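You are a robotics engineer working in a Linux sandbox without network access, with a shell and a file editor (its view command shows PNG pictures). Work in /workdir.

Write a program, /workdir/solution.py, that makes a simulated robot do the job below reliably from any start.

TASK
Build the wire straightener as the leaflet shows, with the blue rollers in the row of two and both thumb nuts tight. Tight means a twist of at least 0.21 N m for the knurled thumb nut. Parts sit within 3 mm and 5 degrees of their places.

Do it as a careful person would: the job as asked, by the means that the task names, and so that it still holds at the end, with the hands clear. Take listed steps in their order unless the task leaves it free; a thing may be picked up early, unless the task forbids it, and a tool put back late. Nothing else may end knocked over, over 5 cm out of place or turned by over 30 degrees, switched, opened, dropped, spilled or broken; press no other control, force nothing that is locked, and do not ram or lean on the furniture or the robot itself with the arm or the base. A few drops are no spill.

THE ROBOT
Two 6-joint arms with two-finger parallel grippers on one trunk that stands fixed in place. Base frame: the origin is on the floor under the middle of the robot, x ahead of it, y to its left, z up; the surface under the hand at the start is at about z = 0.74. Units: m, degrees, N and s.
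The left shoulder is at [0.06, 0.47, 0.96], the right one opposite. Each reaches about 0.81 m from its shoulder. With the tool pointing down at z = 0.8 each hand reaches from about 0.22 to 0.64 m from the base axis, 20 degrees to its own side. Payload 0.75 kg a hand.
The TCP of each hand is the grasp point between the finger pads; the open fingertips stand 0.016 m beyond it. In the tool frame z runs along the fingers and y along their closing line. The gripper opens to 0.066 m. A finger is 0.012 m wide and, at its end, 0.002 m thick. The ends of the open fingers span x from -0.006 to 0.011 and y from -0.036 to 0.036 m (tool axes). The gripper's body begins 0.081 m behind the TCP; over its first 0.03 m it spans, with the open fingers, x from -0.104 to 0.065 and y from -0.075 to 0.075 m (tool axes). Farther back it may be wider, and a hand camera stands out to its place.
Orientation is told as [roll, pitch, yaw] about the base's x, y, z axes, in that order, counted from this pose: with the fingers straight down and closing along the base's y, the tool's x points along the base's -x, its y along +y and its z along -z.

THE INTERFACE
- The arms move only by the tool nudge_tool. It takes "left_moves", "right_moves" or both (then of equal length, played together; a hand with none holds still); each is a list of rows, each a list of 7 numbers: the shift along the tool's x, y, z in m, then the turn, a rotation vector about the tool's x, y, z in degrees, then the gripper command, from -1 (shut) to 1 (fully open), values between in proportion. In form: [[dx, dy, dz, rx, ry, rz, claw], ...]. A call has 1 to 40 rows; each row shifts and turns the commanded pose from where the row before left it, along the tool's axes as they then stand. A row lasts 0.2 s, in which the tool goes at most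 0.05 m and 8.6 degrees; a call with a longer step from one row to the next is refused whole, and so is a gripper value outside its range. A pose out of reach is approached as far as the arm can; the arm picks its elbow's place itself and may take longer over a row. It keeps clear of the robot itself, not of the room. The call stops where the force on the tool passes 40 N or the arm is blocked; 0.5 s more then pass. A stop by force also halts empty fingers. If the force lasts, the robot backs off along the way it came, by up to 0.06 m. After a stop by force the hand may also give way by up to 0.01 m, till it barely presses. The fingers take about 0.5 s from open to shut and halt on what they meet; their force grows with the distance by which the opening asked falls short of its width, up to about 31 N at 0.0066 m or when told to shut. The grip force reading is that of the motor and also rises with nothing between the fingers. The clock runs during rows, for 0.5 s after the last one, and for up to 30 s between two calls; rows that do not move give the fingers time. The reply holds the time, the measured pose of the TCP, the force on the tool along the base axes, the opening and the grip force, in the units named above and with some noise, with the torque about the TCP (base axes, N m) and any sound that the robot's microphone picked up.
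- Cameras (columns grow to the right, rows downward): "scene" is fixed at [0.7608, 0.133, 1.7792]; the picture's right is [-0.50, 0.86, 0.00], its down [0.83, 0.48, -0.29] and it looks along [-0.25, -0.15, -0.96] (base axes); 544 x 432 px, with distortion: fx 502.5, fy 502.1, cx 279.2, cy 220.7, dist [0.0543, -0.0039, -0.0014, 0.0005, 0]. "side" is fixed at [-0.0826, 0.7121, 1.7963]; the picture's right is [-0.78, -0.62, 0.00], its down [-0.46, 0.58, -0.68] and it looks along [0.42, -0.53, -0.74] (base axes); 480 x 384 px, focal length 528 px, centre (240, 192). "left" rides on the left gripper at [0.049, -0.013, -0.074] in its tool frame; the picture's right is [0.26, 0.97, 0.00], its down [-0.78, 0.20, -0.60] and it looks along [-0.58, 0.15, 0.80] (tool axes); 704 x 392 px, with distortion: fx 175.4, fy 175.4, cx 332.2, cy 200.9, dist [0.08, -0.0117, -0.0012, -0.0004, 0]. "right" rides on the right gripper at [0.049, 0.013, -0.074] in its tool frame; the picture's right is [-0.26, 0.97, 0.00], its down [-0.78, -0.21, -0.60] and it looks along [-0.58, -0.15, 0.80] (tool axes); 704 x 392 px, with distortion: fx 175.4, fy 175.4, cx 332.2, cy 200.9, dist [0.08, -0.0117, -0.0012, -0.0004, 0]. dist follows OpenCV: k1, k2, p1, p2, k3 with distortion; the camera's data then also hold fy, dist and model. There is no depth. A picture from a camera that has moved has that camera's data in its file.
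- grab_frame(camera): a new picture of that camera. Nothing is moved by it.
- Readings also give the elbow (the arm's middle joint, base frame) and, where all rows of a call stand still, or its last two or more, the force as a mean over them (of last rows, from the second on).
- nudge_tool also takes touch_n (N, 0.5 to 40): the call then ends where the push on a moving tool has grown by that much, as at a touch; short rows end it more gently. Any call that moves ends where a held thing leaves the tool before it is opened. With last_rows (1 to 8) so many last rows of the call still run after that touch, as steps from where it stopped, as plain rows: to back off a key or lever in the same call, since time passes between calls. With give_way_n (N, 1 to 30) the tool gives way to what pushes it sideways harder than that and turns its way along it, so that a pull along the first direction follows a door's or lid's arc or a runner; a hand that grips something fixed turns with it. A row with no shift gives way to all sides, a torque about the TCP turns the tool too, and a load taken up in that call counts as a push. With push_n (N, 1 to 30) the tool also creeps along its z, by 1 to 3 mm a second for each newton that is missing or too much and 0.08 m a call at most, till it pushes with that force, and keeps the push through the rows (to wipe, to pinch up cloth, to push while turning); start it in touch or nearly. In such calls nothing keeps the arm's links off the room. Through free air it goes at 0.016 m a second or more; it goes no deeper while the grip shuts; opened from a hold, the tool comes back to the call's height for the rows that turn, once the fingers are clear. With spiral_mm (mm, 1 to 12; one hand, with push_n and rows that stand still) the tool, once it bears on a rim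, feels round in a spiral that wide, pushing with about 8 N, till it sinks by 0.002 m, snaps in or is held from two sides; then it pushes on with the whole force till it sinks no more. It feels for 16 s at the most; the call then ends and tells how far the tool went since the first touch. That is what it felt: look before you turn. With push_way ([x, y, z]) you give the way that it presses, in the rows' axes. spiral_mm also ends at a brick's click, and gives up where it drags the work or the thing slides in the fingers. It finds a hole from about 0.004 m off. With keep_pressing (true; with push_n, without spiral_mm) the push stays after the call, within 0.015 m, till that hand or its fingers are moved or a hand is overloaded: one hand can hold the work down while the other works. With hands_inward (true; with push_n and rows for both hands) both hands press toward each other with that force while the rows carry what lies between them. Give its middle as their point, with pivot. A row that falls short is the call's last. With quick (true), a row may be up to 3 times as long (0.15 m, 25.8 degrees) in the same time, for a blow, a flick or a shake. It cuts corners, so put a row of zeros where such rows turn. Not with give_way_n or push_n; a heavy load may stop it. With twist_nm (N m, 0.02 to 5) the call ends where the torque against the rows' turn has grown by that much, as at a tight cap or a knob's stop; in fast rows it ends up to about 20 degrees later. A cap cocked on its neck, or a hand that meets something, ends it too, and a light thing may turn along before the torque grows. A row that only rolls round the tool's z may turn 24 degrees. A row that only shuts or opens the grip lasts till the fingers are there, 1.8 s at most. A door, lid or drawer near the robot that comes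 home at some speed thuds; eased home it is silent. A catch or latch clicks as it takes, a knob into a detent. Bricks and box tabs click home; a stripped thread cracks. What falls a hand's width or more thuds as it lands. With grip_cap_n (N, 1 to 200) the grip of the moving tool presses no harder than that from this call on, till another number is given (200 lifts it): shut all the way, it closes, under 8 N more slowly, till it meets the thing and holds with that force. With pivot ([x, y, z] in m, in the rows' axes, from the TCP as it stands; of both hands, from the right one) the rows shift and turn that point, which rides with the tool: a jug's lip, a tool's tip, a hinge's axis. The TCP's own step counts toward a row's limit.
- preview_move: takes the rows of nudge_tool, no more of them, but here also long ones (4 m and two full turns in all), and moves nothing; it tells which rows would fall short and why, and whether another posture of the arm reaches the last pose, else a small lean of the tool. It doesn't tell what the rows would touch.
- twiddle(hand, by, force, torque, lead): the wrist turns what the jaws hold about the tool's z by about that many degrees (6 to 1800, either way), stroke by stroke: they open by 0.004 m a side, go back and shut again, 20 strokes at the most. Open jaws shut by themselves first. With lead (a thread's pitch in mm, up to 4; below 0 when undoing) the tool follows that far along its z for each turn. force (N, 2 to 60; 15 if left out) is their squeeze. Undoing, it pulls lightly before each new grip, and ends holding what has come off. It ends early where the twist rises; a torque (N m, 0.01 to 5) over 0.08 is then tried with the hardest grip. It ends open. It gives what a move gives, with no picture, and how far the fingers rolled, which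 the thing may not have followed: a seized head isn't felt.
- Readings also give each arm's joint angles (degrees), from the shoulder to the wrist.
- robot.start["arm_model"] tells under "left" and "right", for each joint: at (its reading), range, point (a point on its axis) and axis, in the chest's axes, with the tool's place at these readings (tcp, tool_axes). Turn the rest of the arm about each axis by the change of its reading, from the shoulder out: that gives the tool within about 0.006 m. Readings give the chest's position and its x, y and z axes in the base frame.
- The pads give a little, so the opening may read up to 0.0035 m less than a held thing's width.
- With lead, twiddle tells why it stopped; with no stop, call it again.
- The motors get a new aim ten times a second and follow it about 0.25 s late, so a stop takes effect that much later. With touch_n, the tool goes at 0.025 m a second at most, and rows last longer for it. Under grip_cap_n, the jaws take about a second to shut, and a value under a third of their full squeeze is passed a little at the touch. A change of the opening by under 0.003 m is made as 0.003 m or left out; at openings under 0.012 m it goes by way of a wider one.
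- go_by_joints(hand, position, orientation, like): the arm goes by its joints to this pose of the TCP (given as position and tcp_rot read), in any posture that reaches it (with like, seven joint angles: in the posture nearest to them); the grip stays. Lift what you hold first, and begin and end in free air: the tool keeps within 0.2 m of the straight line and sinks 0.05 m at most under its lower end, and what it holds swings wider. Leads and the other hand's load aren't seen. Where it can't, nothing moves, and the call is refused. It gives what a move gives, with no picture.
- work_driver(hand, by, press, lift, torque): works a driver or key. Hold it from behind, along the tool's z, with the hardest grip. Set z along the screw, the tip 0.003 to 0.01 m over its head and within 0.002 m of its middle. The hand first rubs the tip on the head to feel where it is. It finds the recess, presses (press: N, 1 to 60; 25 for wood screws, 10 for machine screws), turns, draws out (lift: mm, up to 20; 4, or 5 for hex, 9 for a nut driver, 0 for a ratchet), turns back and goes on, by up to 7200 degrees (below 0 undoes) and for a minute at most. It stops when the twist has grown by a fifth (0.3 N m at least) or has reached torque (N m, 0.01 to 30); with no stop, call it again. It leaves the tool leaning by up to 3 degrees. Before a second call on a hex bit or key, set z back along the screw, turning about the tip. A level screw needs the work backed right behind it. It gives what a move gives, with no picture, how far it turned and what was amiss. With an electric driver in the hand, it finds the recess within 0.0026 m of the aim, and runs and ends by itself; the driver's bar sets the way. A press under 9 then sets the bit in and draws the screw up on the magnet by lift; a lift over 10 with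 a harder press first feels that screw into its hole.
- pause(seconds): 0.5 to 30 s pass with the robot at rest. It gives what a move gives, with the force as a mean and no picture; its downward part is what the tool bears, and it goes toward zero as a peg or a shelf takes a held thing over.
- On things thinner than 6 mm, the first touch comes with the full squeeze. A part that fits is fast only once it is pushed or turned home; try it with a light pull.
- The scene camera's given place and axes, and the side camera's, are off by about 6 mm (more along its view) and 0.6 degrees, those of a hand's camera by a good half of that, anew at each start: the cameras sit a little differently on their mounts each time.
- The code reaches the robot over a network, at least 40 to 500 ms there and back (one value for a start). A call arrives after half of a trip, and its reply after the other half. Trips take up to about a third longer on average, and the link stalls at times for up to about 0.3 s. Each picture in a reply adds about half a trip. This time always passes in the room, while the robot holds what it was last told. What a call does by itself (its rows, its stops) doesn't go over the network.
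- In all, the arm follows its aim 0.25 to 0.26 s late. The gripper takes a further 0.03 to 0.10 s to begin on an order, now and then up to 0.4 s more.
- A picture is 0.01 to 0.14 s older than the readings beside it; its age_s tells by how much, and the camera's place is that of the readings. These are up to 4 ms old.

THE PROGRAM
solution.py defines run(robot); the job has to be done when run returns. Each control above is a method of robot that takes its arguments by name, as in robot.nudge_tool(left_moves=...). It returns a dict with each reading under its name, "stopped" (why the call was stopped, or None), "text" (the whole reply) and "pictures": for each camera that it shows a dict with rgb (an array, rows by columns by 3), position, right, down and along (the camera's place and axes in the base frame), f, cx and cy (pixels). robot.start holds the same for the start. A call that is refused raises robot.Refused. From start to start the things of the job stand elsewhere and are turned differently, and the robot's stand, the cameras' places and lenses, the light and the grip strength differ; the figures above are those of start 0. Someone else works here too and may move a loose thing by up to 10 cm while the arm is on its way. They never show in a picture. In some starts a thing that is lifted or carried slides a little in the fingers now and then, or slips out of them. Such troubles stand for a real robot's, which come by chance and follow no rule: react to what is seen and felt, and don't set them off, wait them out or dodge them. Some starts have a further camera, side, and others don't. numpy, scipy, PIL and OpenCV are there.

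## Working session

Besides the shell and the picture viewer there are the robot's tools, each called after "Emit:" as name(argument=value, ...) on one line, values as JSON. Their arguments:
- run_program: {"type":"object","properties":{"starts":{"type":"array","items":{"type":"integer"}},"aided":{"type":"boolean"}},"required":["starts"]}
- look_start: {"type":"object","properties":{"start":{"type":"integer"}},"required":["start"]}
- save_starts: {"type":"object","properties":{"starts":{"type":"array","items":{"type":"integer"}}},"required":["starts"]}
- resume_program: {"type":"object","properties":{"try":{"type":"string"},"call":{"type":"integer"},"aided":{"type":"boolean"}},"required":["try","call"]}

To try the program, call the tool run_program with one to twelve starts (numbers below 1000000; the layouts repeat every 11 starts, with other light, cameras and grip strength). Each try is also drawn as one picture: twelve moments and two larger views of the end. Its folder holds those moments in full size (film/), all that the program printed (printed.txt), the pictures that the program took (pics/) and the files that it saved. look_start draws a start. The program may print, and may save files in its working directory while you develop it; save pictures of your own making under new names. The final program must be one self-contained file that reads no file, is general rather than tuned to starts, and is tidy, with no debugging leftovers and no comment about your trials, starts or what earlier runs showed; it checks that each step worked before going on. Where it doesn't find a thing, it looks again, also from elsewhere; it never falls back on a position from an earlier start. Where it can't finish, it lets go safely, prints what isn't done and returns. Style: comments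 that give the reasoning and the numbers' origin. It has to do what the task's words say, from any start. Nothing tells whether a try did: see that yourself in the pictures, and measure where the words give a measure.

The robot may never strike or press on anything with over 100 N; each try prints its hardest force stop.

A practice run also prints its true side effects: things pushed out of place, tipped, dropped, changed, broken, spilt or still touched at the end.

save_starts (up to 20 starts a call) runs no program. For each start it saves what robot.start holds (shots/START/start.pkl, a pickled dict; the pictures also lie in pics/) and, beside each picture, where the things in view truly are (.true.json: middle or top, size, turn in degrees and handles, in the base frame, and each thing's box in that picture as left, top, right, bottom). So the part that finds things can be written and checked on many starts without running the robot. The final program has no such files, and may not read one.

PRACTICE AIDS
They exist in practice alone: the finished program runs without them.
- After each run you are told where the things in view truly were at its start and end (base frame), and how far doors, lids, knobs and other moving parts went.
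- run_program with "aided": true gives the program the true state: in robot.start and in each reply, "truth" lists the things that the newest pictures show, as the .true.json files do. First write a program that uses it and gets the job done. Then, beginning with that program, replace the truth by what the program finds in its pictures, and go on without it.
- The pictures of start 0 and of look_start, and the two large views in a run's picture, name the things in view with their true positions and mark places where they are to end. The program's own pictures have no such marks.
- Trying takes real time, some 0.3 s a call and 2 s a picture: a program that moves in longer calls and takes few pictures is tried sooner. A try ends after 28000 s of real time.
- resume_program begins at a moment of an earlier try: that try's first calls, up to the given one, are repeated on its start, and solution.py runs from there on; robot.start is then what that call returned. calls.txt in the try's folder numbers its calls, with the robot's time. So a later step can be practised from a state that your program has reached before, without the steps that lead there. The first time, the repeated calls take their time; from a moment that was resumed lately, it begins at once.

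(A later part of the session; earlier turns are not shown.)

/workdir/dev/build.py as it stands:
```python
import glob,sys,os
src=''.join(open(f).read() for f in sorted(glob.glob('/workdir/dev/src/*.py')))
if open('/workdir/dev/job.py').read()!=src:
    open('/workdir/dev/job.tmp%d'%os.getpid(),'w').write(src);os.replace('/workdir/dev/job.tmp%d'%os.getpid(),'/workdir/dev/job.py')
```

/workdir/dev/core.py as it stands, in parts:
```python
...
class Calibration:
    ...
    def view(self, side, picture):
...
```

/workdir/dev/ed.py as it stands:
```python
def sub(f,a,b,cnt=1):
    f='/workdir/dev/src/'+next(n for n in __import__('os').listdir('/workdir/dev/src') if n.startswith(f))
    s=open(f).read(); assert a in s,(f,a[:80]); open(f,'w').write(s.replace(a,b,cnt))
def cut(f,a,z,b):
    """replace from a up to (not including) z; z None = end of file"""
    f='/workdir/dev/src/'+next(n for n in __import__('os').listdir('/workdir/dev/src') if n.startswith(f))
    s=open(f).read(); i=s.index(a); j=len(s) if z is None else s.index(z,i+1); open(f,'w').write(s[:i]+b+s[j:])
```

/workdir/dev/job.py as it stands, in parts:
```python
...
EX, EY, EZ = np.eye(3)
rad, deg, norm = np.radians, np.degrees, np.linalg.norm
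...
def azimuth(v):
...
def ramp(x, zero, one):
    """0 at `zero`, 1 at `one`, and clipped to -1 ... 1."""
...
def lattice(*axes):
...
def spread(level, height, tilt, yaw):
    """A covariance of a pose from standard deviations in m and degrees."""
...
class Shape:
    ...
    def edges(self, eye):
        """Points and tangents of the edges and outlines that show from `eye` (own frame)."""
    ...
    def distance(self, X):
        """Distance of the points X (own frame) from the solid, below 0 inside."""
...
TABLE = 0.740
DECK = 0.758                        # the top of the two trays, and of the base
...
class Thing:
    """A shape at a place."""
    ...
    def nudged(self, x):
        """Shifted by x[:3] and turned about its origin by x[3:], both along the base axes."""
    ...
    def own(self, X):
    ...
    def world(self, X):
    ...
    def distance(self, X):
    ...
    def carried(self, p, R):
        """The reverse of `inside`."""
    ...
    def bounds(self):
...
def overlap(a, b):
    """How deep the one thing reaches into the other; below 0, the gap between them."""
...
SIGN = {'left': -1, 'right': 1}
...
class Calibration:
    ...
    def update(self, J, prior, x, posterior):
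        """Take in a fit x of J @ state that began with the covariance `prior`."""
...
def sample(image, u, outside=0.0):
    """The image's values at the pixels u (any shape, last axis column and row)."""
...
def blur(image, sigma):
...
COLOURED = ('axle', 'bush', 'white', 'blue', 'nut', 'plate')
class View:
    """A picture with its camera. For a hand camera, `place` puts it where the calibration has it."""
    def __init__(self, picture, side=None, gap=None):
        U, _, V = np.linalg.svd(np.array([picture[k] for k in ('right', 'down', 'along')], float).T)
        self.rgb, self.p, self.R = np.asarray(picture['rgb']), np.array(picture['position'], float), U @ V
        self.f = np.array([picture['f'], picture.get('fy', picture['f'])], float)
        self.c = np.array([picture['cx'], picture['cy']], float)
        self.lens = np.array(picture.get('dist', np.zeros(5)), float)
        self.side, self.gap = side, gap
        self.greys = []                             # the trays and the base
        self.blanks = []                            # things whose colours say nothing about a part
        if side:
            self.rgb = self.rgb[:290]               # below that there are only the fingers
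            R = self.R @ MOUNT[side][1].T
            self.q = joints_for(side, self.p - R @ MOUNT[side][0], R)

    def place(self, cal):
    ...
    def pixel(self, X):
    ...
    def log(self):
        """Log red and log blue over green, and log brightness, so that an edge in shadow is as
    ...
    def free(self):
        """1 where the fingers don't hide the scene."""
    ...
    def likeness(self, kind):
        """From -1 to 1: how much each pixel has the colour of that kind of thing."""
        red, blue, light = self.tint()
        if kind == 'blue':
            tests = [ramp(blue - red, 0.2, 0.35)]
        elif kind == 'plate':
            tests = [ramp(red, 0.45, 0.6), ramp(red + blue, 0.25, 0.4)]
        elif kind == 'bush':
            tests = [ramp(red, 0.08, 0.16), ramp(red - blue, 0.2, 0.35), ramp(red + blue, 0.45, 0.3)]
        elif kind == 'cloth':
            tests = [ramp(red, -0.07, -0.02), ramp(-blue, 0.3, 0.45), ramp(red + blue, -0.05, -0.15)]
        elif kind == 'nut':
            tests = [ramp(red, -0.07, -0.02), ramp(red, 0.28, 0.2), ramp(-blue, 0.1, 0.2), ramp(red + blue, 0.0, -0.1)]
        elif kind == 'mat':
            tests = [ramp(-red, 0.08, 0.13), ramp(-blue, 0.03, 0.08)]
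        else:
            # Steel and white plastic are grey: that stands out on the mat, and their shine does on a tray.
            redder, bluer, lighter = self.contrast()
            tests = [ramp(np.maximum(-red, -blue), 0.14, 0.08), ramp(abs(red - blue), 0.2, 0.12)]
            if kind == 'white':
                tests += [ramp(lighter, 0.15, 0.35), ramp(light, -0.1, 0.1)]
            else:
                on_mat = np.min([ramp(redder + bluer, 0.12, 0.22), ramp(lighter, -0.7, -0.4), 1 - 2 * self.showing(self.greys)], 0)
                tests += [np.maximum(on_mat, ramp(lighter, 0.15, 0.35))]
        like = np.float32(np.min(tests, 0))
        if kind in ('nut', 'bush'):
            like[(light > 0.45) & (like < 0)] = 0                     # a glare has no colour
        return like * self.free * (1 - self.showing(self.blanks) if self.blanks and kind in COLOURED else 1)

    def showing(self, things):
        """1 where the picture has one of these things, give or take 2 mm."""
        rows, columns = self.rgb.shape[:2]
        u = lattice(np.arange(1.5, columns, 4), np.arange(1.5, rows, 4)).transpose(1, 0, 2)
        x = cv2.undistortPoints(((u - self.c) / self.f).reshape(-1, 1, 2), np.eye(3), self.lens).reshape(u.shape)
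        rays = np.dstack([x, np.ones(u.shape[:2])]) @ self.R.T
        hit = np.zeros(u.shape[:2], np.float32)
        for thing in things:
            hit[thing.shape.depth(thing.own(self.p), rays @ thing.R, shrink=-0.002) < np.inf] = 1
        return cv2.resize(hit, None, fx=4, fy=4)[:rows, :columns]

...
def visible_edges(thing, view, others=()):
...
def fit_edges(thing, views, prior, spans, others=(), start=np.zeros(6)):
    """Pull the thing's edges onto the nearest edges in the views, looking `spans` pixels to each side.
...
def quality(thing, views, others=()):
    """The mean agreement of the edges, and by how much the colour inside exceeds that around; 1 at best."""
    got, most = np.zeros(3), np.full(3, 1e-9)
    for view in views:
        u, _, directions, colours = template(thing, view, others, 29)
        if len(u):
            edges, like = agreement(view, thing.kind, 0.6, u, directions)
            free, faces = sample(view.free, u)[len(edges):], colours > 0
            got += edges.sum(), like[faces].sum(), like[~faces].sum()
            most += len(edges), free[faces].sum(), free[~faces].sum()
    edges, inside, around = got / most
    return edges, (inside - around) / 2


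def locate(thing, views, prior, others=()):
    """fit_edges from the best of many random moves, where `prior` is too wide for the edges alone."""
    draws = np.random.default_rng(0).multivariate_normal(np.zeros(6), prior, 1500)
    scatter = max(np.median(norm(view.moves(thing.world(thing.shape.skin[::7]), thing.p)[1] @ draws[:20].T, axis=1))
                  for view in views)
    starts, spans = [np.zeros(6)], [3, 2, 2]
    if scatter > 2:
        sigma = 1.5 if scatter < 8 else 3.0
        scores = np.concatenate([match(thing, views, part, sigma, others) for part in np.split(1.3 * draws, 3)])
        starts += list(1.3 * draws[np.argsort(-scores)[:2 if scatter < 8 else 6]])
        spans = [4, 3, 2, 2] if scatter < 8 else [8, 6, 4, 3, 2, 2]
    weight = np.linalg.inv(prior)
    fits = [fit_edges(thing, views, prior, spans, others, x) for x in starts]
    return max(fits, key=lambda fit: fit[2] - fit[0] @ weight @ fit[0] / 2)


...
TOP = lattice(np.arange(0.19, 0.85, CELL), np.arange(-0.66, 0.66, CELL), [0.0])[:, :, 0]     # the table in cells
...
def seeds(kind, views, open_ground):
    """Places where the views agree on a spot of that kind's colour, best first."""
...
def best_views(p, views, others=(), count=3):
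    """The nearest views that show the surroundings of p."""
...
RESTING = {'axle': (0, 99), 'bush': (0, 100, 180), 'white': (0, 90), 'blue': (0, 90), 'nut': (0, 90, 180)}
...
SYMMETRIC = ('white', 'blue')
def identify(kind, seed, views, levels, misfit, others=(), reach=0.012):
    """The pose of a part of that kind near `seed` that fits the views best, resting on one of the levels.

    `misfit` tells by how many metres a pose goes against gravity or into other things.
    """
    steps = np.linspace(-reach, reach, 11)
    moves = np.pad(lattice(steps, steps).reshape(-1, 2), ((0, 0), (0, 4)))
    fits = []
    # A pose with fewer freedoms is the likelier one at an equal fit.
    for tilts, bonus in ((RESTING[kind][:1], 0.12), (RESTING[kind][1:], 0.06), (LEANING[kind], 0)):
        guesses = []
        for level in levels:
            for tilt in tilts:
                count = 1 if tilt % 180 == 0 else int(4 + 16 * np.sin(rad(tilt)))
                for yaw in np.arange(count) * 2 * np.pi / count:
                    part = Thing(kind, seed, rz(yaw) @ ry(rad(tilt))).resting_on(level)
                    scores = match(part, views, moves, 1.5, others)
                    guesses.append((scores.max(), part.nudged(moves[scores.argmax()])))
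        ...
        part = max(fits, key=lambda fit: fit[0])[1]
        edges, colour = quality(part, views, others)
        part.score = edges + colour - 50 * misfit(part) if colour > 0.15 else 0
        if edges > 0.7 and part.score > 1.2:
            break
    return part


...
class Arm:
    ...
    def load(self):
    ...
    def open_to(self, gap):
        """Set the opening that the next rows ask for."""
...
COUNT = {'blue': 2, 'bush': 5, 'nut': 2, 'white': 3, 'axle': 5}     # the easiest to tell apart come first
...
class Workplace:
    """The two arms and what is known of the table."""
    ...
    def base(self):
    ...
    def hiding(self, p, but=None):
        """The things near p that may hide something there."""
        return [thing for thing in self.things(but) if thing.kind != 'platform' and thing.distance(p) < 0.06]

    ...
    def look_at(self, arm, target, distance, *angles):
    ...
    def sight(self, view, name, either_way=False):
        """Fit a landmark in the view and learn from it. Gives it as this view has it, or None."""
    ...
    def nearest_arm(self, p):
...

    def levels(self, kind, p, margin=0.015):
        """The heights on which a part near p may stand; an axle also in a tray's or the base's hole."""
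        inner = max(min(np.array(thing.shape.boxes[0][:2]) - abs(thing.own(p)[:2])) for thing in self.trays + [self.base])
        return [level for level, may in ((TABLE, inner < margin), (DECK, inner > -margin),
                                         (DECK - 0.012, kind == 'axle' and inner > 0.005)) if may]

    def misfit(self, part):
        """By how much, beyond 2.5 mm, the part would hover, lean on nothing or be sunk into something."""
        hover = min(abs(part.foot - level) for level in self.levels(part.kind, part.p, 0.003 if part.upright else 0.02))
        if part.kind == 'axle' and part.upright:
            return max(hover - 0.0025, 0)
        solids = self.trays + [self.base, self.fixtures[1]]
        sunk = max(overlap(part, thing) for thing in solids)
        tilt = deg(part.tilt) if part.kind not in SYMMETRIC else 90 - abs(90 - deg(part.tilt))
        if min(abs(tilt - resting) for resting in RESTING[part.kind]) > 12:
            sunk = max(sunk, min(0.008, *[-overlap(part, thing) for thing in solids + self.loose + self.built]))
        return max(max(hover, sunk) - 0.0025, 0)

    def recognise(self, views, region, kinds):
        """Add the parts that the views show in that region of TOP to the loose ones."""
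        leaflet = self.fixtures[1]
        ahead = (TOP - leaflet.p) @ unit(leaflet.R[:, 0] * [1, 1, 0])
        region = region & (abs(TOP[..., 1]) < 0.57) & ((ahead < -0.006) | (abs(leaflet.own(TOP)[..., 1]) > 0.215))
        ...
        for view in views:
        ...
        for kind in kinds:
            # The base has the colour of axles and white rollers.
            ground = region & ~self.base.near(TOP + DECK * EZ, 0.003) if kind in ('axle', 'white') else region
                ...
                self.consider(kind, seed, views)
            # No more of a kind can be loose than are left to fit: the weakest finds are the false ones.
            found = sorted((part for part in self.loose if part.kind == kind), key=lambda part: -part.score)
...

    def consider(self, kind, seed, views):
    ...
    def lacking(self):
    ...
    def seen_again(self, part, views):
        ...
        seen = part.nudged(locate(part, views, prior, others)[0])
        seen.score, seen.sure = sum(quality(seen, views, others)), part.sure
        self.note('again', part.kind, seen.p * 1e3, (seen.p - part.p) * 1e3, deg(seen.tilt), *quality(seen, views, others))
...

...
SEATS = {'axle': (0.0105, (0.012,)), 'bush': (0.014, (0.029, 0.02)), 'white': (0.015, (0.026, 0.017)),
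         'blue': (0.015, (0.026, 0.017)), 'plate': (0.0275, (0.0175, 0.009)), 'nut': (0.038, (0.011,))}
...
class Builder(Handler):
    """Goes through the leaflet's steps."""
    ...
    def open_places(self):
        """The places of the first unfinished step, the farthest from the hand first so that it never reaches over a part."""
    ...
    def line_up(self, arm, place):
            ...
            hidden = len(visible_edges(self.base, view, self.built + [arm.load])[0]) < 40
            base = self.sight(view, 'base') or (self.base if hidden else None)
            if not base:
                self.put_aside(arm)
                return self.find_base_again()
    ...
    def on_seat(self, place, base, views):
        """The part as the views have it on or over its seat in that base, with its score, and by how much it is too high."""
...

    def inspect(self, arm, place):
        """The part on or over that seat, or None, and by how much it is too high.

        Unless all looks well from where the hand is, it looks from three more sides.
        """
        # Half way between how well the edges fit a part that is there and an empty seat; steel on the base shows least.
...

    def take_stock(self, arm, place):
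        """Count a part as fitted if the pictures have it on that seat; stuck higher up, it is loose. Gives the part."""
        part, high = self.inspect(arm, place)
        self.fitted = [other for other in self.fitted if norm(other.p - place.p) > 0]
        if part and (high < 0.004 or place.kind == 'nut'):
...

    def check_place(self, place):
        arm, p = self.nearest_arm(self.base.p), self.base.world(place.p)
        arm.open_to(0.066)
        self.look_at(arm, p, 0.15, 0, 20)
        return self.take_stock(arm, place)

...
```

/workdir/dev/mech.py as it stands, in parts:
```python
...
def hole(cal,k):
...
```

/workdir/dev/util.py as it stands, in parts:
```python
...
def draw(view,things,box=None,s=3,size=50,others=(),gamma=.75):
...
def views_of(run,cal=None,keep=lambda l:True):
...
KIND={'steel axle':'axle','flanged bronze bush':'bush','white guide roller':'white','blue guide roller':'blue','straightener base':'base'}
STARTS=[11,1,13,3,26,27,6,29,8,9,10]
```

```bash
cd /workdir/dev; cat > t2.py <<'E'
from util import *
run='024_start34'
w=load(f'/workdir/runs/{run}/cp484.pkl');w.robot=Off;Workplace.note=lambda *a:None
print(w.base.p*1e3,deg(azimuth(w.base.R[:,0])),[p.p*1e3 for p in w.built])
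w.loose=[p for p in w.loose if p.kind!='axle']
like0=View.likeness
View.likeness=lambda self,kind:np.zeros(self.rgb.shape[:2],np.float32)
out=[]
for lo,hi in ((494,501),(500,551)):
  V=views_of(run,w.cal,keep=lambda l:lo<l['n']<hi)
  res=[]
  for s in lattice(np.arange(-.1,.101,.02),[-.02,0,.02],[0]).reshape(-1,3):
    seed=w.base.world(s)*[1,1,0];others=w.hiding(seed+DECK*EZ);near=best_views(seed+DECK*EZ,V,others)
    if not near: continue
    mis=lambda p:max(w.misfit(p),max([overlap(p,t) for t in w.built]+[0])-.0025)
    p=identify('axle',seed,near,[DECK],mis,others)
    res.append((quality(p,near,others)[0],p,mis(p),near))
  res.sort(key=lambda r:-r[0]+50*r[2])
  for e,p,m,near in res[:8]: print('%.2f'%e,p.p*1e3,'%.0f %.1f'%(deg(p.tilt),m*1e3),[v.n for v in near])
  print()
  out+=[draw(v,[res[0][1]],s=3,size=45) for v in res[0][3]]
cv2.imwrite('/workdir/v/a.png',np.hstack(out))
E
time python3 t2.py
```

```text
[ 362.7 -116.   758. ] 31.03628062324768 [array([ 346.5, -143.3,  768.5]), array([ 394.5, -114.4,  768.5]), array([ 307. , -132. ,  768.5]), array([ 355. , -103.2,  768.5])]
0.50 [440.6 -68.4 775.2] 0 2.3 [496, 500, 498]
0.38 [436.5 -68.8 779.8] 0 0.0 [498, 496, 500]
0.32 [433.7 -69.2 780.1] 0 0.0 [500, 496, 498]
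0.36 [434.9 -55.4 766.6] 93 1.1 [500, 498, 496]
0.26 [392.2 -63.2 765.2] 105 0.0 [496, 500, 498]
0.25 [385.3 -83.1 764.5] 98 0.0 [500, 498, 496]
0.25 [376.3 -70.2 765.4] 109 0.3 [496, 498, 500]
0.22 [ 407.5 -115.2  764.8] 98 0.0 [498, 496, 500]

0.52 [ 281.2 -158.5  779.4] 0 0.0 [534, 546]
0.47 [376.7 -87.7 766.1] 99 0.0 [507, 509, 542]
0.44 [ 283.9 -172.8  781.7] 0 0.0 [546, 544]
0.44 [376.4 -87.6 766.1] 97 0.0 [534, 507, 532]
0.43 [443.  -65.3 778.3] 1 0.0 [536, 505, 519]
0.42 [ 283.  -182.5  781. ] 1 0.0 [544, 546]
0.37 [444.6 -66.5 779.9] 0 0.0 [536, 544, 505]
0.35 [442.6 -64.9 778.9] 1 0.0 [505, 507, 532]

real	0m24.230s
user	0m23.902s
sys	0m0.104s
```

View /workdir/v/a.png

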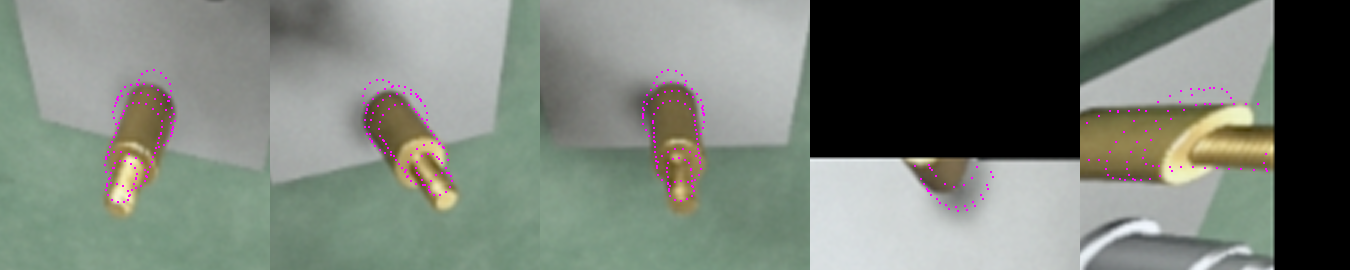

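```bash
cd /workdir/dev; cat > t2.py <<'E'
from util import *
run='024_start34'
w=load(f'/workdir/runs/{run}/cp484.pkl');w.robot=Off;Workplace.note=lambda *a:None
w.loose=[p for p in w.loose if p.kind!='axle']
like0=View.likeness
View.likeness=lambda self,kind:np.zeros(self.rgb.shape[:2],np.float32)
V=views_of(run,w.cal,keep=lambda l:l['n'] in (496,498,500,507,509,542))
seed=np.array([.377,-.088,0]);others=w.hiding(seed+DECK*EZ)
p=identify('axle',seed,V[3:],[DECK],w.misfit,others);print(p.p*1e3,deg(azimuth(p.R[:,2])))
print([round(quality(p,[v],others)[0],2) for v in V])
q=p.nudged(fit_edges(p,V[:3],spread(.004,.002,8,8),[3,3,2,2],others)[0]);print(q.p*1e3,[round(quality(q,[v],others)[0],2) for v in V])
out=[]
for v in V:
    u=v.pixel(p.p).astype(int);box=tuple(np.r_[u-45,u+45])
    a=draw(v,[p],s=3,box=box,others=others)
    g=blur(norm(v.grain,axis=2),1.5);v2=View.__new__(View);v2.__dict__.update(v.__dict__);v2.rgb=np.uint8(np.dstack([g]*3)*255)
    out.append(np.vstack([a,draw(v2,[],s=3,box=box,gamma=1)]))
cv2.imwrite('/workdir/v/a.png',np.hstack(out))
E
time python3 t2.py
```

```text
[376.7 -87.7 766.1] -56.31314960680825
[np.float64(0.5), np.float64(0.44), np.float64(0.58), np.float64(0.46), np.float64(0.34), np.float64(0.62)]
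[376.5 -87.4 765.9] [np.float64(0.5), np.float64(0.49), np.float64(0.57), np.float64(0.46), np.float64(0.33), np.float64(0.59)]
real	0m1.306s
user	0m1.420s
sys	0m0.076s
```

View /workdir/v/a.png

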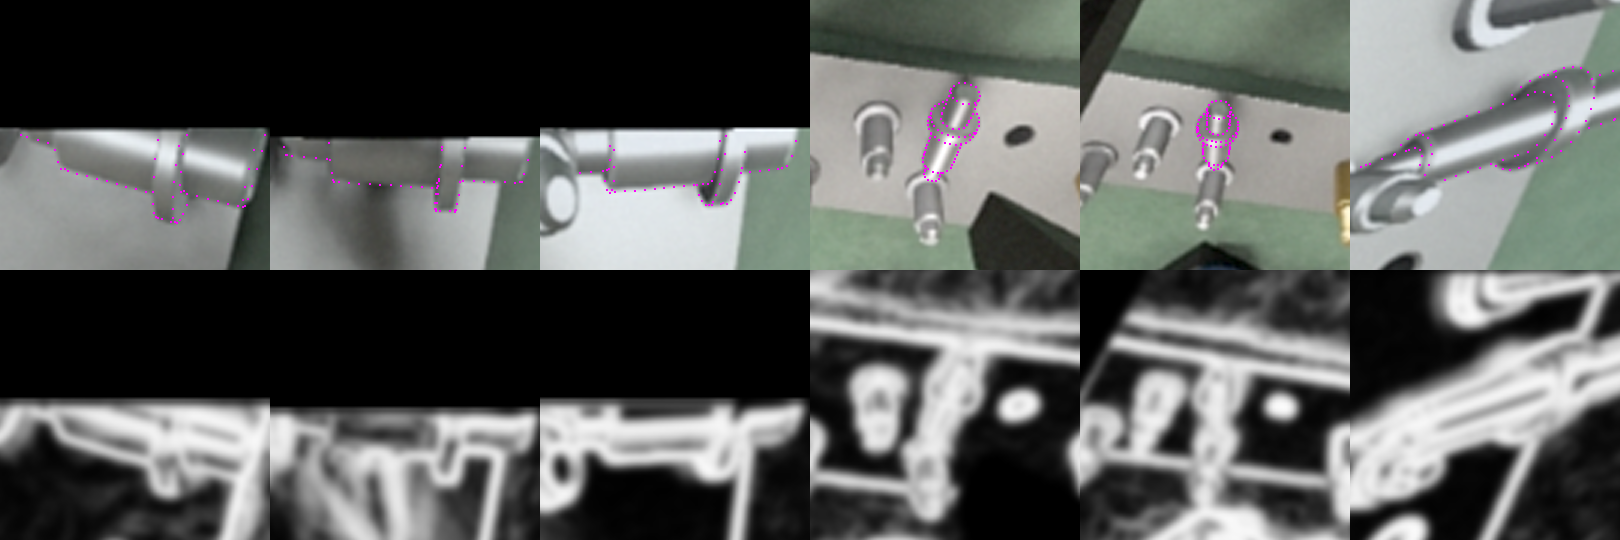

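```bash
cd /workdir/dev; cp -r src /tmp/src_024; grep -n MARKS src/c_kinematics.py | head -3; python3 - <<'E'
from ed import *
cut('d_',"""            if kind == 'white':
                tests += [ramp(lighter""","""    def showing(self""","""            shine = ramp(lighter, 0.15, 0.35)
            if kind == 'white':
                apart = np.minimum(shine, ramp(light, -0.1, 0.1))
            else:
                on_mat = np.min([ramp(redder + bluer, 0.12, 0.22), ramp(lighter, -0.7, -0.4), 1 - 2 * self.showing(self.greys)], 0)
                apart = np.maximum(on_mat, shine)
            # The base has their colour but is plain, so there they show by their edges.
            busy = ramp(blur(norm(self.grain, axis=2), 3 if kind == 'white' else 1.5), 0.4, 0.7)
            tests += [apart + self.showing(self.greys[:1]) * (busy - apart)]
        like = np.float32(np.min(tests, 0))
        if kind in ('nut', 'bush'):
            like[(light > 0.45) & (like < 0)] = 0                     # a glare has no colour
        return like * (self.telling if kind in COLOURED else self.free)

    @property
    @lru_cache(8)
    def telling(self):
        \"\"\"1 where the picture's colour says something about a part.\"\"\"
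        return self.free * (1 - self.showing(self.blanks))

""")
sub('d_',"free, faces = sample(view.free, u)[len(edges):], colours > 0","telling, faces = sample(view.telling, u)[len(edges):], colours > 0")
sub('d_',"most += len(edges), free[faces].sum(), free[~faces].sum()","most += len(edges), telling[faces].sum(), telling[~faces].sum()")
sub('d_',"# the trays and the base","# the base and the trays")
E
cat > se2.py <<'E'
from util import *
Workplace.note=lambda *a:None
rows=[]
for s in sys.argv[1:]:
    run=f'024_start{s}'
    ns=sorted(int(os.path.basename(f)[2:-4]) for f in glob.glob(f'/workdir/runs/{run}/cp*.pkl'));prev=0
    V={v.n:v for v in views_of(run,keep=lambda l:l['n'] in ns)}
    for n in ns:
        w=load(f'/workdir/runs/{run}/cp{n}.pkl');w.robot=Off
        if len(w.fitted)<=prev or n not in V: prev=len(w.fitted);continue
        prev=len(w.fitted);v=V[n];w.arms[v.side].held=None;base=w.sight(v,'base') or w.base;place=w.fitted[-1]
        def q(pl):
            part,high=Builder.on_seat(w,pl,base,[v]);oth=[base]*(pl.kind!='axle')+[p.carried(base.p,base.R) for p in w.fitted if norm(p.p-pl.p)>0]
            return (pl.kind,*quality(part,[v],oth),high*1e3,s,n,len(visible_edges(part,v,oth)[0]))
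        nxt={'axle':'bush','bush':'white' if place.p[1]>0 else 'blue'}.get(place.kind)
        neg=[Thing(nxt,np.r_[place.p[:2],SEATS[nxt][0]])] if nxt else []
        op=[p for p in Builder.open_places(w) if p.kind==place.kind];neg+=sorted(op,key=lambda p:norm(p.p-place.p))[:2]
        rows+=[(True,*q(place))]+[(False,*q(p)) for p in neg]
pickle.dump(rows,open('/tmp/se_%s.pkl'%sys.argv[1],'wb'))
E
cat > se3.py <<'E'
import pickle,numpy as np
rows=pickle.load(open('/tmp/se_33.pkl','rb'))+pickle.load(open('/tmp/se_38.pkl','rb'))
for k in ('axle','bush','white','blue','plate','nut'):
    for pos in (True,False):
        R=[r for r in rows if r[0]==pos and r[1]==k and r[7]>25]
        if not R: continue
        e,c=np.array([r[2:4] for r in R]).T;s=e+c
        R.sort(key=lambda r:(r[2]+r[3])*(1 if pos else -1))
        print(k,pos,len(R),'e %.2f..%.2f c %.2f..%.2f sum %.2f %.2f %.2f'%(e.min(),e.max(),c.min(),c.max(),s.min(),np.median(s),s.max()),' '.join('%s:%d(%.2f,%.2f,h%.0f,n%d)'%(r[5],r[6],r[2],r[3],r[4],r[7]) for r in R[:4]))
E
(python3 se2.py 33 34 35 36 37 & python3 se2.py 38 39 40 42 43; wait); python3 se3.py
```

```text
86:    MARKS = {'base': slice(56, 59), 'left': slice(59, 62), 'right': slice(62, 65)}
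139:        x, y, yaw = self.x[self.MARKS[name]]
143:        k = self.MARKS[name]
axle True 49 e 0.38..0.64 c 0.12..0.68 sum 0.58 0.90 1.17 42:207(0.46,0.12,h0,n119) 39:250(0.46,0.14,h1,n116) 37:199(0.45,0.16,h1,n119) 39:212(0.39,0.23,h-1,n122)
axle False 60 e 0.05..0.25 c -0.08..0.45 sum 0.06 0.34 0.68 37:215(0.24,0.44,h-0,n106) 37:232(0.14,0.45,h-0,n113) 36:254(0.13,0.45,h0,n112) 37:199(0.13,0.35,h0,n117)
bush True 45 e 0.58..0.85 c -0.11..0.85 sum 0.46 1.51 1.62 35:419(0.58,-0.11,h0,n108) 35:502(0.73,0.07,h-0,n100) 38:483(0.67,0.14,h0,n97) 38:408(0.70,0.15,h-0,n95)
bush False 96 e 0.10..0.48 c -0.25..0.51 sum 0.05 0.31 0.78 43:307(0.27,0.51,h30,n115) 42:296(0.21,0.26,h26,n116) 36:421(0.48,-0.02,h-0,n111) 39:297(0.22,0.24,h26,n116)
white True 27 e 0.58..0.75 c -0.21..0.20 sum 0.44 0.63 0.86 35:544(0.62,-0.18,h1,n164) 35:563(0.65,-0.21,h2,n161) 42:425(0.62,-0.17,h1,n164) 35:525(0.60,-0.13,h1,n161)
white False 44 e 0.11..0.40 c -0.09..0.26 sum 0.04 0.29 0.47 36:503(0.29,0.18,h0,n167) 33:401(0.24,0.19,h-0,n166) 38:483(0.26,0.17,h-0,n66) 39:463(0.29,0.13,h1,n154)
blue True 18 e 0.73..0.93 c 0.41..0.85 sum 1.22 1.58 1.74 39:529(0.81,0.41,h3,n117) 39:553(0.81,0.45,h2,n119) 42:492(0.82,0.51,h2,n117) 35:601(0.85,0.60,h2,n118)
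blue False 26 e 0.13..0.37 c -0.02..0.19 sum 0.12 0.24 0.44 39:357(0.26,0.19,h25,n182) 43:260(0.37,-0.00,h2,n69) 38:408(0.30,0.03,h1,n86) 34:1496(0.32,-0.00,h0,n166)
plate True 8 e 0.88..0.92 c 0.76..0.98 sum 1.65 1.88 1.90 36:584(0.89,0.76,h2,n210) 33:497(0.88,0.81,h0,n206) 40:614(0.90,0.94,h0,n201) 38:719(0.91,0.97,h1,n202)
nut True 16 e 0.80..0.94 c 0.57..0.87 sum 1.43 1.67 1.79 38:895(0.80,0.63,h9,n84) 34:1681(0.83,0.67,h9,n85) 43:684(0.81,0.69,h9,n85) 40:633(0.94,0.57,h9,n83)
nut False 3 e 0.06..0.22 c 0.12..0.14 sum 0.21 0.32 0.33 33:515(0.22,0.12,h4,n94) 36:603(0.18,0.14,h1,n97) 40:633(0.06,0.14,h12,n30)
```

```bash
cd /workdir/dev; python3 - <<'E'
from ed import *
# scoring
sub('d_',"""def locate(thing""",'''def credit(thing, views, others=()):
    """How far the views bear a part out: over 0.7 if it is there. Without its colour, only good edges count."""
    edges, colour = quality(thing, views, others)
    return max(edges + colour if colour > 0.15 else 0, 1.35 * edges)


def locate(thing''')
sub('d_',"""        edges, colour = quality(part, views, others)
        part.score = edges + colour - 50 * misfit(part) if colour > 0.15 else 0
        if edges > 0.7 and part.score > 1.2:
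""","""        part.score = credit(part, views, others) - 50 * misfit(part)
        if part.score > 1.2 and quality(part, views, others)[0] > 0.7:
""")
sub('g_',"seen.score, seen.sure = sum(quality(seen, views, others)), part.sure","seen.score, seen.sure = credit(seen, views, others), part.sure")
sub('g_',"""if thing.kind != 'platform' and thing.distance(p) < 0.06]""","""if thing not in self.fixtures[:2] and thing.distance(p) < 0.06]""")
cut('g_',"    def levels(self","    def recognise(",'''    def levels(self, kind, p, margin=0.015):
        """The heights on which a part near p may stand; an axle also in a tray's or the base's hole."""
        inner = max(min(np.array(thing.shape.boxes[0][:2]) - abs(thing.own(p)[:2])) for thing in self.trays + [self.base])
        tops = [part.bounds[1][2] for part in self.built if part.kind != 'axle' and part.distance(np.r_[p[:2], part.p[2]]) < margin]
        return [level for level, may in ((TABLE, inner < margin), (DECK, inner > -margin), (max(tops, default=0), tops),
                                         (DECK - 0.012, kind == 'axle' and inner > 0.005)) if may]

    def misfit(self, part):
        """By how much, beyond 2.5 mm, the part would hover, lean on nothing or be sunk into something."""
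        hover = min(abs(part.foot - level) for level in self.levels(part.kind, part.p, 0.003 if part.upright else 0.02))
        caught = max(overlap(part, thing) for thing in self.posts + self.built)
        if part.kind == 'axle' and part.upright:
            return max(max(hover, caught + 0.002) - 0.0025, 0)
        solids = self.trays + [self.base, self.fixtures[1]]
        sunk = max(caught, *[overlap(part, thing) for thing in solids])
        tilt = deg(part.tilt) if part.kind not in SYMMETRIC else 90 - abs(90 - deg(part.tilt))
        if min(abs(tilt - resting) for resting in RESTING[part.kind]) > 12:
            sunk = max(sunk, min(0.008, *[-overlap(part, thing) for thing in solids + self.loose + self.built]))
        # Caught between the fitted parts, it may lodge at any height.
        return max(max(min(hover, -caught), sunk) - 0.0025, 0)

''')
cut('g_',"""            # The base has the colour of axles""","""            # No more of a kind""",'''            for seed in seeds(kind, views, region)[:2 * COUNT[kind] + 3]:
                self.consider(kind, seed, views)
            # On the assembly a white roller has no colour of its own, so try all places there.
            if kind == 'white' and self.fitted and kind in self.lacking():
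                for seed in TOP[::7, ::7][(region & self.base.near(TOP + DECK * EZ, 0.003))[::7, ::7]]:
                    self.consider(kind, seed, views)
''')
# seat checks
sub('h_','''    def inspect(self, arm, place):
        """The part on or over that seat, or None, and by how much it is too high.

        Unless all looks well from where the hand is, it looks from three more sides.
        """''','''    def inspect(self, arm, place, expected=True):
        """The part on or over that seat, or None, and by how much it is too high.

        It looks from three sides, unless the part is expected and looks well from where the hand is.
        """''')
sub('h_',"""        base = self.sight(view, 'base')
        if base:
            part, high = self.on_seat""","""        base = expected and self.sight(view, 'base')
        if base:
            part, high = self.on_seat""")
sub('h_',"def take_stock(self, arm, place):","def take_stock(self, arm, place, expected=True):")
sub('h_',"""        part, high = self.inspect(arm, place)
        self.fitted =""","""        part, high = self.inspect(arm, place, expected)
        self.fitted =""")
sub('h_',"""        arm, p = self.nearest_arm(self.base.p), self.base.world(place.p)
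        arm.open_to(0.066)
        self.look_at(arm, p, 0.15, 0, 20)
        return self.take_stock(arm, place)""","""        arm = self.nearest_arm(self.base.p)
        arm.open_to(0.066)
        return self.take_stock(arm, place, expected=False)""")
E
cat > t3.py <<'E'
from util import *
import resource
TRUE={}
def truth(s):
    w=load(f'../runs/015_start{STARTS[s%11]}/surveyed.pkl');return w.T,w.tb
for s in map(int,sys.argv[1:]):
    run=f'024_start{s}';t0=time.time()
    ns=sorted(int(os.path.basename(f)[2:-4]) for f in glob.glob(f'/workdir/runs/{run}/cp*.pkl'))
    w=load(f'/workdir/runs/{run}/cp{ns[0]}.pkl');w.robot=Off;log=[];Workplace.note=lambda s,*a:log.append(a)
    old=w.loose;w.loose=[p for p in old if p.kind=='plate']
    V=views_of(run,w.cal,keep=lambda l:l['n']<=ns[0] and (l['n']>18 or l['side']=='left'))
    for side in SIGN: w.recognise([v for v in V if v.side==side],TOP[...,1]*SIGN[side]<.03,COUNT)
    T,tb=truth(s);off=w.base.p-np.r_[tb['centre'][:2],DECK];used=set();print('start',s,'%.0fs'%(time.time()-t0),'nuts',[round(float(p.score),2) for p in w.loose if p.kind=='nut'])
    for a in log:
        if a[0]!='part' or a[1]=='nut': continue
        k=min(range(len(T)),key=lambda k:norm(T[k]['centre']+off-a[3]/1e3));d=norm(T[k]['centre']+off-a[3]/1e3)*1e3
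        ok=KIND[T[k]['name']]==a[1] and d<10
        if (ok and a[5]<.9) or (not ok and a[5]>.6): print('   ','TRUE ' if ok else 'false',a[1],a[2],a[3],'%.0f/%s %.2f d%.0f'%(a[4],T[k]['tilt'],a[5],d),'kept' if any(norm(p.p*1e3-a[3])<.1 for p in w.loose) else '')
    m=[(KIND[t['name']],t['centre'],t['tilt']) for t in T if not any(p.kind==KIND[t['name']] and norm(p.p-t['centre']-off)<.01 for p in w.loose)]
    if m: print('    missed',m)
E
(python3 t3.py 33 34 35 36 37 >/tmp/a.txt 2>&1 & python3 t3.py 38 39 40 42 43 >/tmp/b.txt 2>&1; wait); cat /tmp/a.txt /tmp/b.txt
```

```text
start 33 49s nuts [1.13, 1.28]
    false bush True [693.5 -32.2 750.2] 43/99 0.71 d195 
    false bush False [692.4  18.2 752.3] 134/99 0.69 d144 
    false blue False [ 436.8 -507.   754.3] 9/0 0.61 d176 
    false bush False [ 478.8 -357.5  767.6] 0/0 0.67 d55 
    false bush True [ 434.6 -499.8  749.6] 180/0 3564819.85 d172 kept
    false bush True [ 430.9 -540.9  749.6] 180/0 1.02 d208 
    false bush True [695.3 -75.5 754.3] 51/0 0.79 d217 
    false bush True [692.4  14.7 752.1] 129/99 0.78 d148 
    false bush True [690.3   6.  751.2] 50/99 0.83 d156 
    false bush True [ 707.2 -199.9  754.3] 53/0 0.84 d175 
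    false bush False [ 707.  -240.   755.8] 133/0 0.65 d174 
    false bush True [690.3 -29.7 754.3] 51/99 0.80 d192 
    false axle True [520.3   5.6 751.8] 90/0 0.79 d149 
    false axle True [534.9 -97.  767.3] 0/0 0.81 d122 
    missed [('bush', [0.438, 0.371, 0.768], 0)]
start 34 49s nuts [1.47, 1.24]
    false blue False [716.1  42.3 757.1] 38/0 0.64 d218 
    false blue False [713.9 -43.4 754.4] 43/39 0.61 d230 
    false bush False [723.8 143.5 751.7] 44/0 0.66 d141 
    false bush False [724.7 -12.7 754.1] 38/39 0.67 d258 
    false bush True [722.6  37.8 753.9] 33/0 0.74 d225 
    TRUE  axle True [387.3 128.1 747.9] 98/99 0.71 d9 
    false axle False [548.4  16.7 764.7] 21/0 0.62 d181 
    false blue False [722.   16.9 757.3] 39/0 0.63 d240 
    false blue False [ 725.3 -227.3  754.8] 42/39 0.68 d201 
    false blue True [ 434.4 -505.1  747.8] 0/0 0.77 d117 
    false bush True [ 477.3 -361.2  767.6] 0/0 0.90 d61 
    false bush False [ 488.  -428.   767.6] 0/0 0.67 d48 
    false bush True [ 730.5 -234.1  754.3] 48/39 0.80 d207 
    false bush True [722.   32.7 754.2] 42/0 0.88 d229 
    false bush True [ 412.9 -512.5  750.6] 109/0 0.78 d139 
    false bush False [720.9   5.4 757.8] 37/0 0.69 d248 
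    false bush True [722.8 -60.3 757. ] 52/39 0.75 d228 
    false bush True [724.  -56.2 754.3] 45/39 0.86 d231 
    false bush True [ 731.5 -159.7  754.2] 42/39 0.74 d203 
    false axle True [544.6 -21.2 751.9] 94/39 0.74 d161 kept
    false axle False [ 792.3 -252.8  747.9] 99/0 0.70 d271 
    missed [('axle', [0.395, 0.118, 0.748], 99)]
start 35 51s nuts [1.27, 1.22]
    false blue True [708.7 -22.5 757.8] 43/100 0.78 d229 
    false bush False [644.8  16.9 768.5] 0/100 0.61 d171 
    false bush False [715.1 233.  754.3] 49/100 0.66 d119 
    false bush True [720.6 121.9 752.3] 135/100 0.85 d128 
    false bush True [714.   86.2 754.2] 41/100 0.72 d144 
    false bush True [711.2 -32.5 753.9] 35/100 0.95 d239 
    false bush False [718.5 177.  751.4] 44/100 0.62 d111 
    false bush True [716.4 138.1 754.3] 51/100 0.77 d118 
    false axle False [642.7  15.5 768.6] 0/100 0.63 d172 
    false axle True [457.5  -9.  767.4] 0/0 0.86 d127 
    false blue False [636.7  39.8 747.8] 0/100 0.68 d146 
    false blue True [ 705.3 -139.7  758.5] 49/0 0.70 d193 
    false bush True [ 458.4 -262.3  767.6] 0/0 0.71 d63 
    false bush False [ 470.1 -322.8  767.6] 0/0 0.62 d76 
    false bush True [ 585.3 -548.5  749.3] 99/0 0.93 d288 
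    false bush True [ 600.6 -481.   749.5] 99/0 1.19 d227 
    false bush True [ 447.6 -140.   764.1] 0/0 0.71 d3 
    false bush True [ 421.  -462.   749.6] 0/0 0.89 d219 
    false bush True [712.1   7.4 754.1] 38/100 0.76 d204 
    false bush True [ 422.9 -406.3  749.6] 0/0 0.87 d171 
    false bush True [714.3 -82.9 754.3] 48/0 0.72 d225 
    false axle True [642.9  18.2 764.2] 15/100 0.94 d169 
start 36 49s nuts [1.17, 1.19]
    false blue True [713.3  72.3 758.1] 45/0 0.70 d91 
    false blue True [702.7 -33.1 761.8] 41/99 0.75 d153 
    false blue True [712.   11.6 757.5] 40/0 0.79 d124 
    false bush True [731.7 293.  754.3] 51/0 0.79 d89 
    false bush True [730.6 273.  754.3] 53/0 0.85 d85 
    false bush True [727.5 232.3 754.3] 51/0 0.74 d90 
    false bush False [727.2 186.3 752.3] 132/0 0.67 d90 
    false bush True [711.4 -18.7 754.1] 37/0 0.93 d147 
    false bush True [718.8  75.6 752.4] 142/0 0.72 d95 
    TRUE  axle True [595.2  71.2 743.6] 99/99 0.81 d6 
    false axle True [465.2 -33.6 768. ] 1/0 0.88 d139 kept
    false blue False [702.  -81.3 760.9] 44/99 0.62 d189 
    false blue True [ 433.2 -514.5  751. ] 11/0 0.89 d171 
    false bush False [ 472.1 -360.6  767.6] 0/0 0.68 d64 
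    false bush False [650.7 -72.1 767.5] 0/99 0.67 d156 
    false bush False [715.3 -87.  750. ] 47/99 0.63 d201 
    false bush True [ 411.1 -513.6  750.7] 111/0 0.81 d185 
    false bush True [715.7  11.7 754.3] 47/0 0.84 d127 
    false bush True [717.4  -8.9 751.7] 49/0 0.77 d143 
    false white False [645.6 -73.5 748.1] 0/99 0.66 d154 
    missed [('axle', [0.588, 0.073, 0.748], 99)]
start 37 51s nuts [1.24, 1.18]
    false blue True [698.3 -38.6 758.1] 45/75 0.79 d230 
    false bush False [582.8  51.9 768. ] 0/75 0.69 d155 
    false bush True [704.8 -35.5 748.8] 142/75 0.74 d228 
    false bush False [679.  193.7 750.4] 107/75 0.62 d23 
    false bush True [691.5  89.  754.3] 45/75 0.72 d104 
    false bush False [455.5 -41.1 746.4] 0/0 0.63 d2 
    false white True [402.5 102.4 747.8] 0/0 0.92 d119 
    false axle False [833.8 220.5 748.7] 102/100 0.65 d179 
    false axle False [484.8  63.4 768. ] 0/0 0.64 d111 
    false axle False [396.7 101.8 778.3] 1/0 0.69 d121 
    TRUE  axle True [654.5 186.6 749.6] 94/75 0.84 d3 kept
    false blue False [688.3   8.  757.1] 38/75 0.63 d182 
    false bush False [ 483.9 -330.1  767.6] 0/0 0.68 d63 
    false bush True [ 489.8 -386.6  771.5] 28/0 0.83 d67 
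    false bush True [ 719.8 -185.5  754.3] 49/0 0.85 d187 
    false bush False [ 481.8 -267.   764.1] 0/0 0.65 d4 
    false bush True [ 432.6 -512.8  749.7] 102/0 1.37 d152 kept
    false bush True [699.    8.2 754.2] 41/75 0.75 d184 
    false bush True [701.1 -52.1 754.9] 136/75 0.81 d243 
    false bush False [ 551.3 -416.4  763.6] 0/0 0.64 d3 
    false bush False [ 556.7 -417.6  772.3] 52/0 0.70 d10 
    false white False [694.9 -38.7 760.9] 44/75 0.68 d229 
    missed [('bush', [0.565, 0.392, 0.768], 0)]
start 38 46s nuts [1.28, 1.22]
    false blue False [730.7   9.5 757. ] 38/99 0.65 d159 
    false blue False [728.5  26.7 757. ] 37/99 0.61 d156 
    false bush False [748.8 141.4 754.3] 45/0 0.66 d76 
    false bush True [739.4  65.6 754.1] 38/0 0.73 d137 
    false bush True [741.7  14.6 752.3] 146/99 0.93 d169 
    false bush True [730.5  23.9 757.3] 38/99 0.93 d158 
    TRUE  axle True [441.  223.2 748.5] 101/99 0.82 d2 kept
    false blue False [752.6  19.  753.1] 47/99 0.62 d180 
    false blue False [724.1 -92.9 757.7] 42/99 0.68 d196 
    false bush False [ 530.1 -425.4  772.1] 58/0 0.70 d62 
    false bush False [ 542.3 -483.2  772.1] 37/0 0.65 d73 
    false bush True [ 601.8 -433.3  771.9] 62/0 0.81 d13 
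    false bush False [ 717.  -250.7  754.3] 52/0 0.66 d144 
    false bush True [726.2 -97.  752.4] 139/99 0.80 d200 
    false bush True [737.1  19.1 754.2] 41/99 0.91 d164 
    false bush True [ 498.2 -191.7  745.9] 0/0 0.70 d3 
    false bush True [ 729.3 -140.1  750.4] 51/0 0.72 d182 
    false bush True [733.5  14.6 757. ] 39/99 0.90 d161 
    false bush True [731.8  -7.6 756.7] 39/99 0.82 d164 
    false white True [ 476.8 -112.2  747.8] 0/0 0.70 d81 
    false axle False [550.2 -48.7 752.1] 92/99 0.62 d84 
start 39 57s nuts [1.37, 1.28]
    false blue True [699.1 -25.2 758.4] 47/0 0.80 d193 
    false blue True [696.9  14.5 758.4] 47/0 0.75 d209 
    false blue True [707.8  20.7 757.4] 40/0 0.74 d207 
    false bush True [708.3 -29.8 754.3] 45/0 0.87 d199 
    false bush False [692.1 192.7 754.2] 56/0 0.60 d74 
    false bush True [705.9   2.4 754.3] 43/0 0.73 d214 
    false bush True [705.   30.7 751.1] 43/0 0.74 d197 
    false axle False [523.7 111.2 768. ] 0/0 0.63 d95 
    false blue False [ 709.3 -121.7  753.6] 49/0 0.67 d177 
    false blue False [ 591.9 -536.3  755.4] 98/39 0.60 d185 
    false blue True [ 433.3 -413.1  751. ] 11/40 0.76 d53 
    false bush True [ 464.4 -261.   771.3] 26/0 0.84 d69 
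    false bush True [ 476.3 -315.   771.6] 29/40 0.71 d66 
    false bush True [ 326.4 -583.3  749.2] 122/40 0.72 d246 
    false bush True [ 592.9 -541.3  749.5] 99/39 0.90 d191 
    false bush True [ 713.5 -130.4  754.3] 52/0 0.90 d181 
    false bush False [ 413.  -427.3  750.1] 105/40 0.69 d70 
    false bush False [ 532.7 -122.3  763.9] 0/0 0.63 d2 
    false bush True [ 608.8 -480.   749.4] 100/39 0.92 d141 
    false white False [ 709.3 -121.7  753.6] 49/0 0.67 d177 
    false white False [ 591.9 -536.3  755.4] 98/39 0.60 d185 
    false axle False [510.3   4.4 751.3] 96/0 0.64 d129 
    false axle False [ 797.5 -137.1  748.9] 103/0 0.69 d266 
start 40 48s nuts [1.22, 1.37]
    false bush True [715.1 -29.7 752.3] 145/0 0.85 d152 
    false bush True [712.8 -19.5 753.7] 31/0 0.74 d142 
    false bush True [708.3  29.1 754. ] 36/0 0.75 d99 
    false blue False [ 710.7 -289.6  758.8] 51/0 0.68 d171 
    false blue True [ 441.8 -510.2  750.8] 10/0 0.74 d146 
    false bush True [ 478.1 -363.8  767.6] 0/0 0.87 d57 
    false bush False [ 491.9 -430.1  767.7] 0/0 0.65 d54 
    false bush True [ 431.7 -552.2  749.6] 180/0 1.31 d186 kept
    false bush False [ 432.5 -508.3  749.6] 0/0 0.65 d151 
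    false bush True [ 715.9 -290.1  754.2] 54/0 0.85 d176 
    false bush True [707.3  20.2 754.2] 40/0 0.75 d105 
    false bush False [ 535.4 -399.   763.9] 0/0 0.62 d2 
    false bush True [707.2 -17.2 754.2] 39/0 0.82 d137 
    false bush True [ 446.5 -232.2  764.4] 0/0 0.74 d2 
    false bush False [ 712.2 -111.7  754.3] 48/0 0.67 d226 
    false axle False [ 581.3 -130.3  751.1] 67/0 0.61 d170 
    missed [('bush', [0.542, 0.184, 0.768], 0)]
start 42 52s nuts [1.39, 1.23]
    false blue True [580.  126.  747.8] 0/99 0.87 d79 
    false blue True [717.5  -2.7 760.8] 41/99 0.76 d203 
    false blue False [716.6 331.8 758.8] 51/0 0.62 d119 
    false blue True [718.9  34.9 757.5] 40/99 0.81 d170 
    false bush False [464.7 -13.7 769.7] 38/0 0.67 d101 
    false bush False [719.8 -18.  754. ] 37/0 0.69 d209 
    false bush True [726.2   3.2 754.2] 39/99 0.97 d201 
    false bush True [727.6 350.7 754.2] 54/0 0.84 d113 
    false bush False [730.  170.5 754.3] 49/99 0.68 d95 
    false bush False [729.8 198.2 754.3] 49/99 0.67 d95 
    false bush True [724.8  39.  754.1] 37/99 0.90 d169 
    false white True [716.1  -1.  761.8] 41/99 0.94 d201 
    false axle False [501.4  67.3 761.7] 25/0 0.69 d160 
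    false axle True [570.3 134.8 767.1] 0/99 0.88 d83 
    false blue False [721.1 -32.9 758. ] 44/0 0.62 d204 
    false blue False [ 597.  -534.4  758.1] 92/46 0.64 d193 
    false bush False [ 481.6 -251.2  767.6] 0/0 0.65 d66 
    false bush False [ 486.5 -309.5  772. ] 35/0 0.66 d60 
    false bush False [ 330.2 -581.7  749.3] 121/46 0.69 d316 
    false bush False [726.9 -40.6 754.3] 45/0 0.68 d207 
    false bush False [ 595.7 -540.1  753.4] 110/46 0.67 d199 
    false white False [721.1 -32.9 758. ] 44/0 0.62 d204 
    false axle False [ 546.6 -111.8  774.2] 57/0 0.63 d15 
    false axle True [765.6 -44.9 748.3] 100/0 0.75 d242 
    false axle False [808.1 -45.1 748.3] 100/0 0.60 d283 
start 43 57s nuts [1.4, 1.41]
    false blue True [698.7 -36.2 760.4] 42/0 0.83 d200 
    false blue False [699.6  35.1 755.2] 43/0 0.67 d159 
    false bush True [648.4   0.2 753.9] 29/0 0.87 d139 
    false bush True [689.9 -29.6 752.3] 136/0 0.98 d189 
    false bush False [697.5  67.6 758.4] 34/0 0.69 d142 
    false bush True [706.6  20.7 754.3] 44/0 0.83 d172 
    false bush True [707.   67.6 754.1] 38/0 0.76 d146 
    false white False [643.6   5.3 748. ] 0/0 0.64 d132 
    false blue True [ 433.5 -518.3  753.7] 10/90 0.79 d107 
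    false blue True [ 717.3 -194.9  758.2] 46/0 0.79 d206 
    false bush True [ 477.3 -361.2  767.6] 0/0 0.84 d76 
    false bush False [ 488.7 -425.5  767.7] 0/90 0.61 d67 
    false bush False [689.1  40.6 745.5] 132/0 0.61 d148 
    false bush False [ 541.4 -479.8  750. ] 95/90 0.64 d13 
    false bush True [ 725.4 -201.9  754.3] 49/0 0.92 d210 
    false bush True [ 596.1 -578.5  749.6] 0/90 0.91 d121 
    false bush True [705.5  20.6 754.3] 47/0 0.86 d171 
    false bush True [715.1 -81.2 754.3] 49/0 0.74 d224 
    false bush False [712.9 -22.9 749.9] 45/0 0.70 d202 
    false bush False [ 465.1 -286.9  764.1] 0/0 0.69 d2 
    false axle False [ 527.1 -478.9  761.8] 27/90 0.70 d6 
    false axle True [559.6  12.4 750.8] 96/0 0.72 d93 
```

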